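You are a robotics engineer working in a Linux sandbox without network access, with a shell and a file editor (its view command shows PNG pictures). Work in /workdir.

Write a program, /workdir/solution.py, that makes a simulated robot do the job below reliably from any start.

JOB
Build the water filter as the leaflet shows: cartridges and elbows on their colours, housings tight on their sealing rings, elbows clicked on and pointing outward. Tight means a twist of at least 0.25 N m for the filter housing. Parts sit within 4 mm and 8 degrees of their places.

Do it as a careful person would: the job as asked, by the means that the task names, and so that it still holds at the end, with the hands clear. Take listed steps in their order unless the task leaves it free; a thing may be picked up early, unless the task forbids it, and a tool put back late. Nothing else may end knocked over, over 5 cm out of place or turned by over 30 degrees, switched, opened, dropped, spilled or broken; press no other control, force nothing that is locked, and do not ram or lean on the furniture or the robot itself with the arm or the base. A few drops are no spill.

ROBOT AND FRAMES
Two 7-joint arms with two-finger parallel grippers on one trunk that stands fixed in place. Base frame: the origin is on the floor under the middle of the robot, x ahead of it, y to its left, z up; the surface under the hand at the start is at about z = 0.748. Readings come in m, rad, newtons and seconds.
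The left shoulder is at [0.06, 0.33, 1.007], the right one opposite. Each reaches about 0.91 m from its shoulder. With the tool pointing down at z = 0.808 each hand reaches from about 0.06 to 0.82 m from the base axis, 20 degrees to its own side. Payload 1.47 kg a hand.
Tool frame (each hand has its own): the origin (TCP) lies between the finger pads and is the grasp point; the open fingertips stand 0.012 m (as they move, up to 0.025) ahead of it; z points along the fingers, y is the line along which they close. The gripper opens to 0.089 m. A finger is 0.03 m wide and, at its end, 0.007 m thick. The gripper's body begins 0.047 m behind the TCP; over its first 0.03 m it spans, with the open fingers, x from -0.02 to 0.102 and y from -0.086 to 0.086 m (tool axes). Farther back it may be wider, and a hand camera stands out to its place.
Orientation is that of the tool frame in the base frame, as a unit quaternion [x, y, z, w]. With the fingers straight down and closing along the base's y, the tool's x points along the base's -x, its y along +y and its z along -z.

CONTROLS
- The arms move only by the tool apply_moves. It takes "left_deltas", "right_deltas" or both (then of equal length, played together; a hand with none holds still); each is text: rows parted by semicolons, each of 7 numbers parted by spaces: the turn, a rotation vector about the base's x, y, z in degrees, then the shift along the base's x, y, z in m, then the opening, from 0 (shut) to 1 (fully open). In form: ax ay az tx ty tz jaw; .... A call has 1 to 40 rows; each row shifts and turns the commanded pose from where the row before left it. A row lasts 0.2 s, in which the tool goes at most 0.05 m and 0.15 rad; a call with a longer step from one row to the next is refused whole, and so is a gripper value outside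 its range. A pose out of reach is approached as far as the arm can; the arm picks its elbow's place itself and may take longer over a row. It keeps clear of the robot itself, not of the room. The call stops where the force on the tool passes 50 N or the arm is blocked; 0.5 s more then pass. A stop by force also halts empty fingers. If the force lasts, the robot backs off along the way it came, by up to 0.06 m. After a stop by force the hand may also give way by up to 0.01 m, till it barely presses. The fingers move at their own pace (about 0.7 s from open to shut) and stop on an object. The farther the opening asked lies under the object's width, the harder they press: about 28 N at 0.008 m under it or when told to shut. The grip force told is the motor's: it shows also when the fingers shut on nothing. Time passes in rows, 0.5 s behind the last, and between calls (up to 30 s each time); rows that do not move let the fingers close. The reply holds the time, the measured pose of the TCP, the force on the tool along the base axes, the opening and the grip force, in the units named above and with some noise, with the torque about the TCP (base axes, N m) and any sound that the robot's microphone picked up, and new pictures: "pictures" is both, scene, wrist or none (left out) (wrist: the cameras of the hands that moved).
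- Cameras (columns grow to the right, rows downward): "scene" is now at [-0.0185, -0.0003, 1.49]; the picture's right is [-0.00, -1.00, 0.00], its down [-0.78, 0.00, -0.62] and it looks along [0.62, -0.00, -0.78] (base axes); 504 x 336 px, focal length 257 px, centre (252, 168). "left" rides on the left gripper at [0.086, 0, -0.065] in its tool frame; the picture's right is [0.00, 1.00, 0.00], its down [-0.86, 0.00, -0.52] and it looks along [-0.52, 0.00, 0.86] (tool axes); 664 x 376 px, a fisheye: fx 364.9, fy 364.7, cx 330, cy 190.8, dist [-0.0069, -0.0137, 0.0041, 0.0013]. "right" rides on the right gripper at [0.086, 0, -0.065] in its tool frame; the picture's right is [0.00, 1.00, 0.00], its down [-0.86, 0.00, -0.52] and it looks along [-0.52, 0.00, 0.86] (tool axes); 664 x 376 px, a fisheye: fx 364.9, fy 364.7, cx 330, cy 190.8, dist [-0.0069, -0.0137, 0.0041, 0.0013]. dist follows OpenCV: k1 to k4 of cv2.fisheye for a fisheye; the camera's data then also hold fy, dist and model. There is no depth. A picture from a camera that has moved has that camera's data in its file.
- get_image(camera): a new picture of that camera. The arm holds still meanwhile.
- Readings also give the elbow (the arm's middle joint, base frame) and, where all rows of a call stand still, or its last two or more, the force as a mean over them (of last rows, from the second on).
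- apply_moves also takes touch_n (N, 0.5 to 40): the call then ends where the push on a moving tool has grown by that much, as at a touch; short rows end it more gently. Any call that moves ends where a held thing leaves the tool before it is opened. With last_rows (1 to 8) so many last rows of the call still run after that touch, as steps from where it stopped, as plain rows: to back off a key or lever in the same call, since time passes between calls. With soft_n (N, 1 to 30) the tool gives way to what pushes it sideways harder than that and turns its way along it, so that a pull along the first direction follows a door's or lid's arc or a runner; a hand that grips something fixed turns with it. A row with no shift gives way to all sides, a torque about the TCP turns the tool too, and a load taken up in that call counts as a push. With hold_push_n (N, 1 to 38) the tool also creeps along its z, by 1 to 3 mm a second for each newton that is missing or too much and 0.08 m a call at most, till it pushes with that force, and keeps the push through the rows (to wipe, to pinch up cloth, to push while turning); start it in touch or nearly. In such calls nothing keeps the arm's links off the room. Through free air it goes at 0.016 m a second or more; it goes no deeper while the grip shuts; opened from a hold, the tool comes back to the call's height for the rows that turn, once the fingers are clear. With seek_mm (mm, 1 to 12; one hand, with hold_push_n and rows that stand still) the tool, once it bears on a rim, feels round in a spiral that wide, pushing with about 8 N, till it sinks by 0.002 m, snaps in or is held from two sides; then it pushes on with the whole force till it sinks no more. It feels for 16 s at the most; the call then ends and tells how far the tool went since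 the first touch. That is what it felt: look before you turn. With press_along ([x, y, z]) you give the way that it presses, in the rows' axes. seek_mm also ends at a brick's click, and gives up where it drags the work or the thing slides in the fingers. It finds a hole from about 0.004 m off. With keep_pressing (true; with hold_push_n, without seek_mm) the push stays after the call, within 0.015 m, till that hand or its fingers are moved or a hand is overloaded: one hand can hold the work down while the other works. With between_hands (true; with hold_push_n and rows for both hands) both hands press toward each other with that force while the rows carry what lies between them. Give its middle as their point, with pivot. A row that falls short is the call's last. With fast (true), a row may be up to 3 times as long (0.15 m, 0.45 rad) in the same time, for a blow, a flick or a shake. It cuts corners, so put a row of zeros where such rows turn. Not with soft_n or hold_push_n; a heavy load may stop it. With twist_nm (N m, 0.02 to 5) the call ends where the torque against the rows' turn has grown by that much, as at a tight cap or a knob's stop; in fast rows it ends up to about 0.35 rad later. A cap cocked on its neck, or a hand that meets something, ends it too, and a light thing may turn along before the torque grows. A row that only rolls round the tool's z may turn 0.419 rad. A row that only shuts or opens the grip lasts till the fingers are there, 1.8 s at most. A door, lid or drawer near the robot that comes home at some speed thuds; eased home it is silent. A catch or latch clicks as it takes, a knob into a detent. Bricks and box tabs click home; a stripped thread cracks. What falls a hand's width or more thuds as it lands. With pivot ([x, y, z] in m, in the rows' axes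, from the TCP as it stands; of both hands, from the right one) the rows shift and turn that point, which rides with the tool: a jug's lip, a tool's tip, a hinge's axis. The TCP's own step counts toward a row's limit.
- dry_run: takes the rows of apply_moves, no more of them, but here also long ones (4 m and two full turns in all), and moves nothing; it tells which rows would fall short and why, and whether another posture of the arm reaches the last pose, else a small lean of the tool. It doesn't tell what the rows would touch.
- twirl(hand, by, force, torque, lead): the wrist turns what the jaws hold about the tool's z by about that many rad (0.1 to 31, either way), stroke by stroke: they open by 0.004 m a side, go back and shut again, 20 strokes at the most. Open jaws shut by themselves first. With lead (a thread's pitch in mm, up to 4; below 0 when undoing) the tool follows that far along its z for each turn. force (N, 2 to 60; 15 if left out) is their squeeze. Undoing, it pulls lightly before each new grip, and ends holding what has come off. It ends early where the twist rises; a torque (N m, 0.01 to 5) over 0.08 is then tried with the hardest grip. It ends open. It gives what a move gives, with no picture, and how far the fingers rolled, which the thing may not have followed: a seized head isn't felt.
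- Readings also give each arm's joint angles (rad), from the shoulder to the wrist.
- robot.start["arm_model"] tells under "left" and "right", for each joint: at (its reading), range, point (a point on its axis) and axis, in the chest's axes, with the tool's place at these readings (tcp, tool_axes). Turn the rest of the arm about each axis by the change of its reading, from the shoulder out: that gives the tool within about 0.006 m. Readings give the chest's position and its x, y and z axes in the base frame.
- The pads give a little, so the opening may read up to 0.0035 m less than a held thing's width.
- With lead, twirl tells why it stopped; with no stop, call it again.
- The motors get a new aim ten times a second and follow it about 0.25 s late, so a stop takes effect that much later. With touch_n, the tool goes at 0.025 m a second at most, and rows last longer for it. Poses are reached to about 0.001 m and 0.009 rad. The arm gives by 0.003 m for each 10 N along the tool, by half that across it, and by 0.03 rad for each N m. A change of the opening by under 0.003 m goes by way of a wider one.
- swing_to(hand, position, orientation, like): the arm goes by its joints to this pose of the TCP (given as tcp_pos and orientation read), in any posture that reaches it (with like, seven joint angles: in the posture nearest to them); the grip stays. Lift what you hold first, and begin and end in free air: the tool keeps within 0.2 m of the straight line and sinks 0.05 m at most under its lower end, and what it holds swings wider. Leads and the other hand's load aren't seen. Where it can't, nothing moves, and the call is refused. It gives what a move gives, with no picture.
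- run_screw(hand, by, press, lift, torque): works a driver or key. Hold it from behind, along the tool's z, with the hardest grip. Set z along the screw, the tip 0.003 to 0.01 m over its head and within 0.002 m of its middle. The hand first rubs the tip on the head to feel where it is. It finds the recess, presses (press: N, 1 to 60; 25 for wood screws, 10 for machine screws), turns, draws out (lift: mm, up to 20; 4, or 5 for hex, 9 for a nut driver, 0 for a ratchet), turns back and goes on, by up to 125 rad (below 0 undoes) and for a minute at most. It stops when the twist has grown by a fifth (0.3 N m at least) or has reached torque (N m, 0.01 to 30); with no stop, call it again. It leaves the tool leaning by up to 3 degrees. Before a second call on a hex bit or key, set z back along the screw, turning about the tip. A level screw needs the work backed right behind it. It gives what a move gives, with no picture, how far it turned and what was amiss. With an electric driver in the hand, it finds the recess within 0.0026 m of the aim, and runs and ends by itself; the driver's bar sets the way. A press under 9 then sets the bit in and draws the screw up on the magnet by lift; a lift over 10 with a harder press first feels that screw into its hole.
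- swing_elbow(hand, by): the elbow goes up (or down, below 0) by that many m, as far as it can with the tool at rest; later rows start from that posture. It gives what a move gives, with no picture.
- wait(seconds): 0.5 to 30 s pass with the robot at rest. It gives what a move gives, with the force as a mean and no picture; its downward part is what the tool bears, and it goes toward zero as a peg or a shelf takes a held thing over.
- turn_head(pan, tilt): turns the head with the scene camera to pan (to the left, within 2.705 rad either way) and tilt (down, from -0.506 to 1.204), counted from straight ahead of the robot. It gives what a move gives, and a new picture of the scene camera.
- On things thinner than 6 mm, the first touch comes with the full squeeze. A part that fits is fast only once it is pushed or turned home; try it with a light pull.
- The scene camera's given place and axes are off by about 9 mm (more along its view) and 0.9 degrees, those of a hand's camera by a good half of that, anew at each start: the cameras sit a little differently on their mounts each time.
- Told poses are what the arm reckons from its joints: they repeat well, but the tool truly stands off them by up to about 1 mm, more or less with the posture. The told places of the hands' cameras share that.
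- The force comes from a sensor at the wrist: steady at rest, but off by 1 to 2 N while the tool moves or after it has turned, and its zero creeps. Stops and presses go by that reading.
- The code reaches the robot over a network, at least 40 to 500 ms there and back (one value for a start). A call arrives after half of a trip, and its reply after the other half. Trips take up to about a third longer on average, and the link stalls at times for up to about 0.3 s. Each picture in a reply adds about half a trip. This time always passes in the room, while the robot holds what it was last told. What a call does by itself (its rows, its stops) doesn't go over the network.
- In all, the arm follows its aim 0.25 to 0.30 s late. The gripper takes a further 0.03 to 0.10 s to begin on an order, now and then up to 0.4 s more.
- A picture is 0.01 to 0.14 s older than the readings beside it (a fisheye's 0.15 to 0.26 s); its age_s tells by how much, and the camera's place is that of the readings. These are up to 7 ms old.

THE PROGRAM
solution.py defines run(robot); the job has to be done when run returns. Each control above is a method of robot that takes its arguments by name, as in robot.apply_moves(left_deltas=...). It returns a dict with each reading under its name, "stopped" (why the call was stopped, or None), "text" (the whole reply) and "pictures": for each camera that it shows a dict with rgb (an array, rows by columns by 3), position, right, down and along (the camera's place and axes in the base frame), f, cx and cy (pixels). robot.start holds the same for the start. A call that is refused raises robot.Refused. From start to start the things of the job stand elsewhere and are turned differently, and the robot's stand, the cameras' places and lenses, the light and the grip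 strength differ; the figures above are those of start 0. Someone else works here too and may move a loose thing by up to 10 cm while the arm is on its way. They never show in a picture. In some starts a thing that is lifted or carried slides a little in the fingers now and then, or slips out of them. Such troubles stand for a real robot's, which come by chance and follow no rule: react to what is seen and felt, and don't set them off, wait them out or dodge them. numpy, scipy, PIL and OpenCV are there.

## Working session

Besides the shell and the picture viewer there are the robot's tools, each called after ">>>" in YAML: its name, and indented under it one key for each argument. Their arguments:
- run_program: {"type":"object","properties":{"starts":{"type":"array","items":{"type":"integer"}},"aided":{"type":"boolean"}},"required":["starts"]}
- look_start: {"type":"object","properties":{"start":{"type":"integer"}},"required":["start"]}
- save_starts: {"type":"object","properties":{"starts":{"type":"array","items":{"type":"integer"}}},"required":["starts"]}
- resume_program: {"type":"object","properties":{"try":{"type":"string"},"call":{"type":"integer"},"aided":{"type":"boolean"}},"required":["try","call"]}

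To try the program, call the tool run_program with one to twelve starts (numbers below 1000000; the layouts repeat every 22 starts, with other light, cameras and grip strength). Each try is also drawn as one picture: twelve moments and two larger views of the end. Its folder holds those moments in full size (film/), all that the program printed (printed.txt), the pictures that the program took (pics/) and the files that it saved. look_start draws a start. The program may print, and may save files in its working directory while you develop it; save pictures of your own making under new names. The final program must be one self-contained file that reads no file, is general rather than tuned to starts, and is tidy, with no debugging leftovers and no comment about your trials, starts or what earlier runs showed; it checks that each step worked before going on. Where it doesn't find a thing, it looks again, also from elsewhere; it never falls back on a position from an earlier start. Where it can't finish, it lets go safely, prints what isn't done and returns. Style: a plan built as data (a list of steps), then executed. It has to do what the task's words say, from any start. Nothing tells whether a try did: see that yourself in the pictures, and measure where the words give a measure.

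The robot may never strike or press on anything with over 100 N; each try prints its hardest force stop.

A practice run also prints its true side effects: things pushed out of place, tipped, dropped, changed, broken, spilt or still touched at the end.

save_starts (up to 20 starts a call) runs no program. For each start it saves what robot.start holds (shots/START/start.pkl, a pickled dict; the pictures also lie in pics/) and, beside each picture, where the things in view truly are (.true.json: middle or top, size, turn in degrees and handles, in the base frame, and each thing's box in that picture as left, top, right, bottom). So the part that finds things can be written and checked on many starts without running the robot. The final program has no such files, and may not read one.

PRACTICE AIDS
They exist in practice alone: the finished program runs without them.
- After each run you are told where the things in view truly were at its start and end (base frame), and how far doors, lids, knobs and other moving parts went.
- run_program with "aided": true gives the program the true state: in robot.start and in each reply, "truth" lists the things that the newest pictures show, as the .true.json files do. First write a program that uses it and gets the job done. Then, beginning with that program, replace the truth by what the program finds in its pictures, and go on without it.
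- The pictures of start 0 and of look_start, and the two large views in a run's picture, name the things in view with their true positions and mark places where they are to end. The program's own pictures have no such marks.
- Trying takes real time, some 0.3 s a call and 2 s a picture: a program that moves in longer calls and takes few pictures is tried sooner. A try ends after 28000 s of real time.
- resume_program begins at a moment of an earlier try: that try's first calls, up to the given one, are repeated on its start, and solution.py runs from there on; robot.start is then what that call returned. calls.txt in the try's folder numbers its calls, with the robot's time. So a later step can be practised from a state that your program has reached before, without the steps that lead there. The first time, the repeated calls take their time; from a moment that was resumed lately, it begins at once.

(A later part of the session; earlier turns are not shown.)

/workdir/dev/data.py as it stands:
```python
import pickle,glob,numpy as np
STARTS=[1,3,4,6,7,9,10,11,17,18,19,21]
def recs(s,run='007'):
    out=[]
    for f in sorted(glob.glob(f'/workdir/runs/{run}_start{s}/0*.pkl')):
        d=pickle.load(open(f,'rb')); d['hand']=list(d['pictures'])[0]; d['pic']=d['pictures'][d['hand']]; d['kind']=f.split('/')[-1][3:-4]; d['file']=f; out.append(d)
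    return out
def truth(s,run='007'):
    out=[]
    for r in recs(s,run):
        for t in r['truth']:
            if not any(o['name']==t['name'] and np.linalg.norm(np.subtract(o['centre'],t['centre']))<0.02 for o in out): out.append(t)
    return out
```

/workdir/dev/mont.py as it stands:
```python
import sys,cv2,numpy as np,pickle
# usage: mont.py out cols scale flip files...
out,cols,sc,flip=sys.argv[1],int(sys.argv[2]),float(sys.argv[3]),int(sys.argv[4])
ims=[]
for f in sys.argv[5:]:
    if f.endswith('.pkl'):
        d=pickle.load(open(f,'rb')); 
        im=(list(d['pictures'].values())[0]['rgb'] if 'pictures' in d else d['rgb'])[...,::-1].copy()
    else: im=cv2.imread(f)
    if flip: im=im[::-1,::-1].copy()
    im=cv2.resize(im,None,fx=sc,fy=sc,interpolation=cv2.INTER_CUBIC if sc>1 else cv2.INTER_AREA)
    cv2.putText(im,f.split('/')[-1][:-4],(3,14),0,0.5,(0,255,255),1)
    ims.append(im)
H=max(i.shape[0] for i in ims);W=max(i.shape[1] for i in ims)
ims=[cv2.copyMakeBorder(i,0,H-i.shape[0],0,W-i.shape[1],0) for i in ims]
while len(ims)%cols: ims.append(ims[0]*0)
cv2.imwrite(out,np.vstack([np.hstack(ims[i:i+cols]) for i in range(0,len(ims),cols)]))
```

```bash
cd /workdir && cat dev/cam.py dev/meas.py && ls runs/007_start1 runs/006_start0 runs/005_start0 runs/004_start0 && python -c "
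import sys; sys.path.insert(0,'dev')
from data import *
for t in truth(1): print({k:v for k,v in t.items() if k!='box'})
"; tail -40 solution.py
```

```text
import numpy as np, cv2, pickle
from scipy.spatial.transform import Rotation as Rot
from scipy.optimize import least_squares
class Cam:
    def __init__(s,p,corr=np.zeros(6)):
        s.p=p; s.rgb=p['rgb']; s.R0=np.column_stack([p['right'],p['down'],p['along']]); u,_,vt=np.linalg.svd(s.R0); s.R0=u@vt
        s.c0=np.array(p['position'],float); s.f=np.array([p['f'],p.get('fy',p['f'])]); s.pp=np.array([p['cx'],p['cy']]); s.k=p.get('dist'); s.set(corr)
    def set(s,corr):
        s.R=s.R0@Rot.from_rotvec(corr[3:6]).as_matrix(); s.c=s.c0+s.R0@corr[:3]; return s
    def proj(s,P):
        q=(np.asarray(P)-s.c)@s.R
        if s.k is None: return q[...,:2]/q[...,2:]*s.f+s.pp
        r=np.hypot(q[...,0],q[...,1]); th=np.arctan2(r,q[...,2]); t2=th*th; k=s.k
        d=th*(1+t2*(k[0]+t2*(k[1]+t2*(k[2]+t2*k[3]))))
        return q[...,:2]*(d/np.maximum(r,1e-9))[...,None]*s.f+s.pp
    def ray(s,uv):
        x=(np.asarray(uv,float)-s.pp)/s.f
        d=np.linalg.norm(x,axis=-1)
        if s.k is None: th=np.arctan(d)
        else:
            th=d.copy(); k=s.k
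            for _ in range(8):
                t2=th*th; th=d/(1+t2*(k[0]+t2*(k[1]+t2*(k[2]+t2*k[3]))))
        q=np.concatenate([x*(np.sin(th)/np.maximum(d,1e-9))[...,None],np.cos(th)[...,None]],-1)
        return q@s.R.T
    def onz(s,uv,z):
        r=s.ray(uv); return s.c+r*((z-s.c[2])/r[...,2])[...,None]
def ld(f):
    d=pickle.load(open(f,'rb')); return Cam(list(d['pictures'].values())[0])
def handeye(cams,verbose=True):
    sift=cv2.SIFT_create(contrastThreshold=0.015,enable_precise_upscale=True); F=[]
    for c in cams:
        g=cv2.cvtColor(c.rgb,cv2.COLOR_RGB2GRAY); k,d=sift.detectAndCompute(g,None); F.append((np.array([x.pt for x in k]),d))
    M=[]
    for i in range(len(cams)):
        for j in range(i):
            if np.linalg.norm(cams[i].c-cams[j].c)<0.03: continue
            m=[a for a,b in cv2.BFMatcher().knnMatch(F[i][1],F[j][1],k=2) if a.distance<0.7*b.distance and np.linalg.norm(F[i][0][a.queryIdx]-F[j][0][a.trainIdx])>4]
            if len(m)>8: M.append((i,j,F[i][0][[a.queryIdx for a in m]],F[j][0][[a.trainIdx for a in m]]))
    def res(x):
        for c in cams: c.set(x)
        out=[]
        for i,j,a,b in M:
            ra,rb=cams[i].ray(a),cams[j].ray(b); t=cams[j].c-cams[i].c
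            na=np.cross(t,ra); nb=np.cross(t,rb)
            out.append(365*(na*rb).sum(1)/np.sqrt((na**2).sum(1)+(nb**2).sum(1)))
        return np.concatenate(out)
    x=np.zeros(6)
    e=res(x); k=0
    for n,(i,j,a,b) in enumerate(M):
        ok=abs(e[k:k+len(a)])<15; k+=len(a); M[n]=(i,j,a[ok],b[ok])
    for fs in (3,1,0.4): 
        r=least_squares(lambda x:np.r_[res(x),x*30],x,loss='cauchy',f_scale=fs,x_scale=0.005); x=r.x
    e=res(x)
    if verbose: print('corr mm',(x[:3]*1000).round(2),'deg',np.degrees(x[3:]).round(3),len(e),'med',np.median(abs(e)),'sd',(np.sqrt(np.diag(np.linalg.inv(r.jac.T@r.jac)))*0.4*1000).round(2))
    return x
from cam import *
import glob
CL,CR=np.load('c0l.npy'),np.load('c0r.npy')
def V(n):
    f=glob.glob(f'../runs/00[45]_start0/{n}.pkl')[0]; d=pickle.load(open(f,'rb')); k=list(d['pictures'])[0]
    return Cam(d['pictures'][k],CL if k=='left' else CR)
def plane(c,o,u,v,ur,vr,s=0.0002,grid=0.01):
    A,B=np.meshgrid(np.arange(ur[0],ur[1],s),np.arange(vr[1],vr[0],-s))
    P=np.array(o)+A[...,None]*np.array(u)+B[...,None]*np.array(v)
    uv=c.proj(P).astype(np.float32); im=cv2.remap(c.rgb,uv[...,0],uv[...,1],cv2.INTER_CUBIC)[...,::-1].copy()
    im=np.clip(255*(im/255.)**0.7*1.1,0,255).astype(np.uint8)
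    for a in np.arange(np.ceil(ur[0]/grid),ur[1]/grid):
        for b in np.arange(np.ceil(vr[0]/grid),vr[1]/grid):
            cv2.circle(im,(int(round((a*grid-ur[0])/s)),int(round((vr[1]-b*grid)/s))),1,(0,0,255) if a==0 or b==0 else (0,255,255),-1)
    return im
def side(c,o,ur,vr,s):
    d=np.array(o)-c.c; u=np.cross(d,[0,0,1]); u/=np.linalg.norm(u)
    return plane(c,o,u,[0,0,1],ur,vr,s)
if __name__=='__main__':
    cv2.imwrite('a.png',np.vstack([plane(V(n),[0.67,0.04,0.796],[0,-1,0],[1,0,0],(-0.18,0.18),(-0.06,0.06)) for n in ('base0','base1','v20r')]))
    cv2.imwrite('b.png',np.hstack([side(V('v07l'),[0.685,0.13,0.796],(-0.04,0.04),(-0.02,0.11),0.00015),side(V('v10l'),[0.478,0.206,0.76],(-0.03,0.03),(-0.02,0.11),0.00015),side(V('v25r'),[0.556,-0.289,0.76],(-0.04,0.04),(-0.02,0.11),0.00015),plane(V('v13l'),[0.436,0.12,0.748],[1,0,0],[0,0,1],(-0.02,0.03),(-0.02,0.11),0.00015)]))
runs/004_start0:
base0.pkl
base1.pkl
base2.pkl
base3.pkl
base4.pkl
calls.txt
elb.pkl
elr.pkl
film
film.png
h0.pkl
hl.pkl
hs.pkl
leaf0.pkl
leaf1.pkl
leaf2.pkl
leaf3.pkl
leaf4.pkl
pics
printed.txt
ring.pkl
scene.pkl
solution.py

runs/005_start0:
calls.txt
f000l.pkl
f000r.pkl
f022l.pkl
f022r.pkl
f040l.pkl
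f040r.pkl
f066l.pkl
f066r.pkl
f080l.pkl
f080r.pkl
f100l.pkl
f100r.pkl
film
film.png
pics
printed.txt
solution.py
v00l.pkl
v01l.pkl
v02l.pkl
v03l.pkl
v04l.pkl
v05l.pkl
v06l.pkl
v07l.pkl
v08l.pkl
v09l.pkl
v10l.pkl
v11l.pkl
v12l.pkl
v13l.pkl
v14r.pkl
v15r.pkl
v16r.pkl
v17r.pkl
v18r.pkl
v19r.pkl
v20r.pkl
v21r.pkl
v22r.pkl
v23r.pkl
v24r.pkl
v25r.pkl
v26r.pkl

runs/006_start0:
000e.pkl
001e.pkl
002e.pkl
003e.pkl
004e.pkl
005e.pkl
006e.pkl
007r.pkl
008r.pkl
009r.pkl
010r.pkl
011r.pkl
012r.pkl
013c.pkl
014c.pkl
015c.pkl
016c.pkl
017c.pkl
018c.pkl
019h.pkl
020h.pkl
021h.pkl
calls.txt
film
film.png
pics
printed.txt
solution.py

runs/007_start1:
000s.pkl
001s.pkl
002s.pkl
003s.pkl
004base.pkl
005base.pkl
006car.pkl
007car.pkl
008car.pkl
009con.pkl
010s.pkl
011s.pkl
012s.pkl
013s.pkl
014base.pkl
015base.pkl
016hou.pkl
017hou.pkl
018hou.pkl
019con.pkl
020scene.pkl
calls.txt
film
film.png
log.txt
pics
printed.txt
solution.py
{'name': 'filter base', 'centre': [0.68, 0.109, 0.79], 'size': [0.33, 0.11, 0.06], 'yaw': -90.0, 'tilt': 0, 'foot_top_z': [0.76, 0.82]}
{'name': 'sealing ring', 'centre': [0.534, 0.198, 0.77], 'size': [0.059, 0.059, 0.004], 'yaw': -90.0, 'tilt': 0, 'foot_top_z': [0.768, 0.773]}
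{'name': 'white filter cartridge', 'centre': [0.853, 0.376, 0.766], 'size': [0.036, 0.036, 0.08], 'yaw': 88.0, 'tilt': 90, 'foot_top_z': [0.741, 0.791]}
{'name': 'sealing ring', 'centre': [0.535, 0.108, 0.77], 'size': [0.059, 0.059, 0.004], 'yaw': -90.0, 'tilt': 0, 'foot_top_z': [0.768, 0.773]}
{'name': 'black filter cartridge', 'centre': [0.441, 0.235, 0.788], 'size': [0.036, 0.036, 0.08], 'yaw': 163.0, 'tilt': 0, 'foot_top_z': [0.748, 0.828]}
{'name': 'sealing ring', 'centre': [0.535, 0.018, 0.77], 'size': [0.059, 0.059, 0.004], 'yaw': -90.0, 'tilt': 0, 'foot_top_z': [0.768, 0.773]}
{'name': 'blue filter cartridge', 'centre': [0.441, 0.321, 0.788], 'size': [0.036, 0.036, 0.08], 'yaw': -161.0, 'tilt': 0, 'foot_top_z': [0.748, 0.828]}
{'name': 'filter housing', 'centre': [0.406, -0.141, 0.778], 'size': [0.059, 0.059, 0.099], 'yaw': 93.0, 'tilt': 90, 'foot_top_z': [0.736, 0.819]}
{'name': 'filter housing', 'centre': [0.837, -0.198, 0.777], 'size': [0.059, 0.059, 0.099], 'yaw': -94.0, 'tilt': 90, 'foot_top_z': [0.737, 0.817]}
{'name': 'filter housing', 'centre': [0.671, -0.302, 0.778], 'size': [0.059, 0.059, 0.099], 'yaw': 180.0, 'tilt': 90, 'foot_top_z': [0.738, 0.817]}
{'name': 'red elbow connector', 'centre': [0.452, -0.073, 0.759], 'size': [0.027, 0.02, 0.033], 'yaw': 89.0, 'tilt': 90, 'foot_top_z': [0.745, 0.772]}
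{'name': 'blue elbow connector', 'centre': [0.762, 0.227, 0.776], 'size': [0.027, 0.02, 0.033], 'yaw': -23.0, 'tilt': 0, 'foot_top_z': [0.76, 0.793]}
{'name': 'green draining board', 'centre': [0.63, 0.109, 0.758], 'size': [0.66, 0.3, 0.02], 'yaw': -90.0, 'tilt': 0, 'foot_top_z': [0.748, 0.768]}
{'name': 'water filter leaflet', 'centre': [0.91, 0.086, 0.881], 'size': [0.42, 0.193, 0.265], 'yaw': -94.0, 'tilt': 0, 'foot_top_z': [0.748, 1.013]}
        rows=[];pp,Rp=p0,Ra
        for t in ts:
            pn=p0+(p-p0)*t; Rn=rv(l0+(l1-l0)*t)@rv([0,0,y0+(y1-y0)*t])@R0
            rows.append(list(np.degrees(Rot.from_matrix(Rn@Rp.T).as_rotvec()))+list(pn-pp)+[s.jaw[h]]); pp,Rp=pn,Rn
        s.rows(h,rows+[[0]*6+[s.jaw[h]]]*tail,tag=None,**kw)
        p1,R1=s.pose(h)
        s.say(h,f'go err {((p1-p)*1000).round(1)} {np.degrees(Rot.from_matrix(R1@R.T).as_rotvec()).round(1)}')
        return s.last
    def by(s,h,d,**kw): return s.go(h,s.pose(h)[0]+d,**kw)
    def down(s,h,d,f,step=0.002):
        n=int(np.ceil(d/step)); return s.rows(h,[[0,0,0,0,0,-d/n,s.jaw[h]]]*n,touch_n=f,tag='down')
    def snap(s,cam,name,show=None):
        r=s.r.get_image(camera=cam); r['state']={k:v for k,v in s.last.items() if k!='pictures'}
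        pickle.dump(r,open(f'{s.n:03d}{name}.pkl','wb')); s.n+=1
        if show: print('   TRUTH',[(t['name'],t['centre'],t['yaw'],t['tilt'],{k:v for k,v in t.items() if k not in('name','centre','yaw','tilt','size','box','foot_top_z')}) for t in r['truth'] if show in t['name'] or 'base' in t['name']])
        return r
    def view(s,h,target,R,dist,name):
        c=np.array(target)-R@CAMA*dist
        s.go(h,c-R@CAMP,R)
        return s.snap(h,name)
def run(robot):
    b=Bot(robot); Z=np.array([0,0,1.]); t0=time.time()
    import io,contextlib
    with contextlib.redirect_stdout(open('log.txt','w')):
      T={}
      b.go('right',[0.33,-0.5,1.07],ori(0))
      for h,sg,ys in (('left',1,(0.12,0.36)),('right',-1,(-0.32,-0.08))):
        for x,y in ((0.48,ys[0]),(0.72,ys[0]),(0.72,ys[1]),(0.48,ys[1])):
            r=b.view(h,[x,y,0.75],ori(0,31),0.42,'s')
            for t in r['truth']: T[(t['name'],round(t['centre'][0]/0.03),round(t['centre'][1]/0.03))]=t
        for t in T.values():
            c=np.array(t['centre']); n=t['name']
            if 'base' in n:
                b.view(h,c+[0,0.05*sg,0],ori(0,25),0.27,'base'); b.view(h,c+[0,0.05*sg,0],rz(-20*sg)@ry(-15)@ori(-110*sg,0),0.27,'base')
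            elif ('cartridge' in n or 'housing' in n or 'elbow' in n) and (c[1]-0.02)*sg>0:
                d=c-SH[h]; az=np.degrees(np.arctan2(d[1],d[0])); far=np.hypot(*d[:2])
                b.view(h,c,ori(az,np.clip((far-0.5)*150,5,40)),0.27,n.split()[-1][:3])
        b.go(h,[0.33,0.5*sg,1.07],ori(0))
      b.snap('scene','scene')
    print(time.time()-t0,[t for t in T.values() if 'leaf' in t['name']])
```

```bash
cd /workdir && python dev/mont.py dev/b.png 3 0.9 1 runs/007_start1/0*.pkl
```

```text
(no output)
```

View /workdir/dev/b.png

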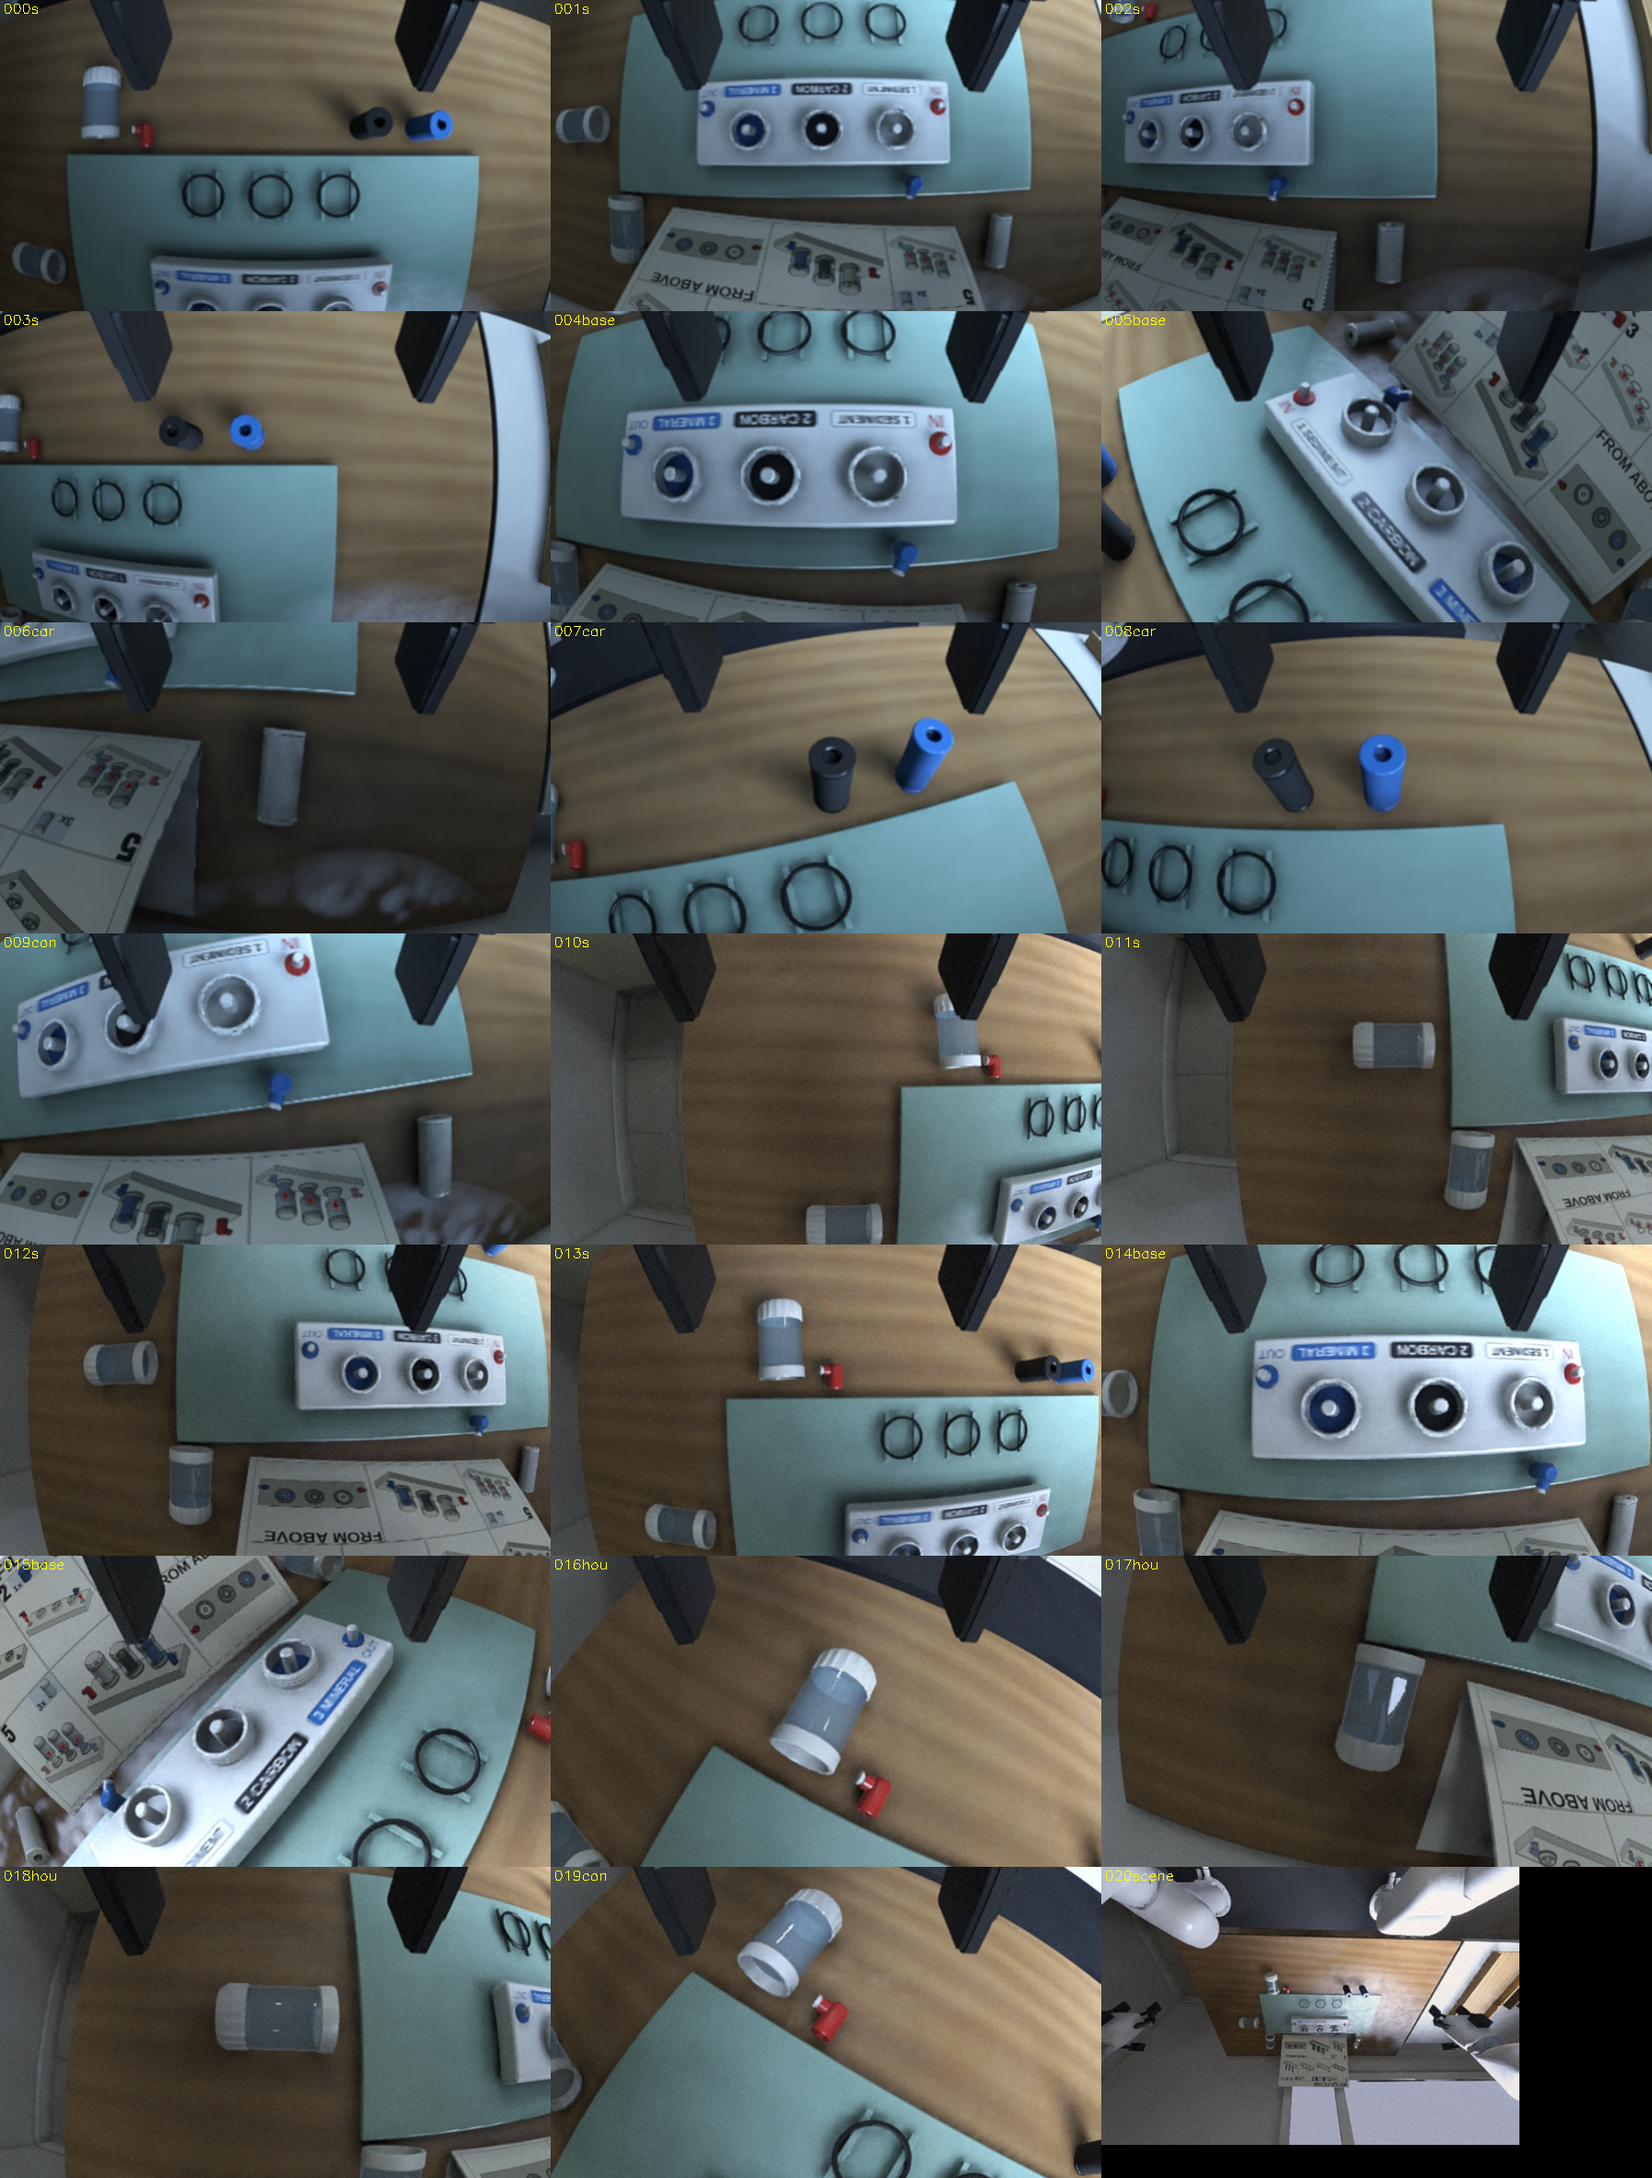

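View /workdir/dev/a.png

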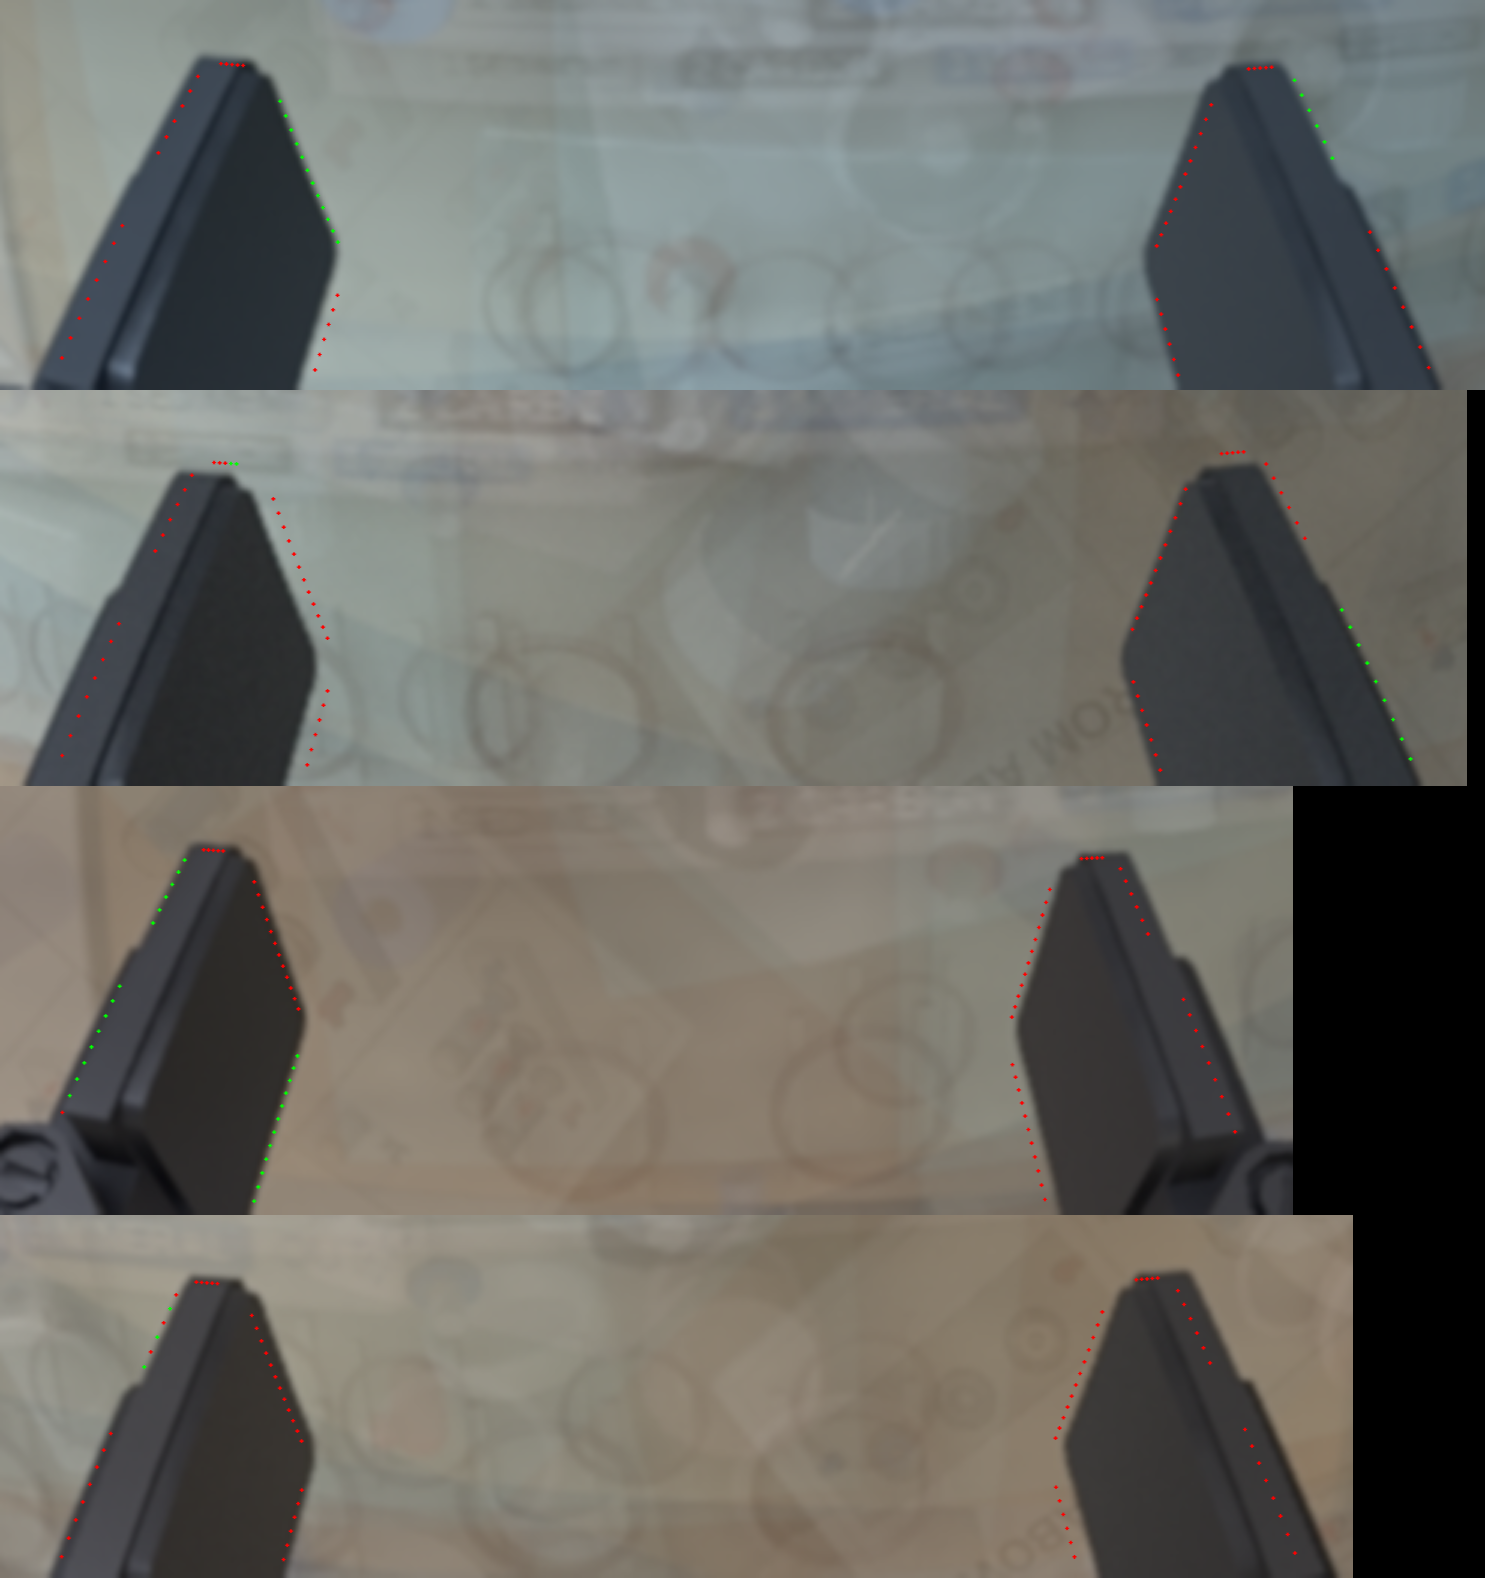

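```bash
cd /workdir/dev && python meas.py && python mont.py c.png 3 0.9 0 ../runs/006_start0/00[1-6]e.pkl ../runs/006_start0/00[89]r.pkl ../runs/006_start0/010r.pkl ../runs/006_start0/01[456]c.pkl ../runs/006_start0/0*h.pkl
```

```text
(no output)
```

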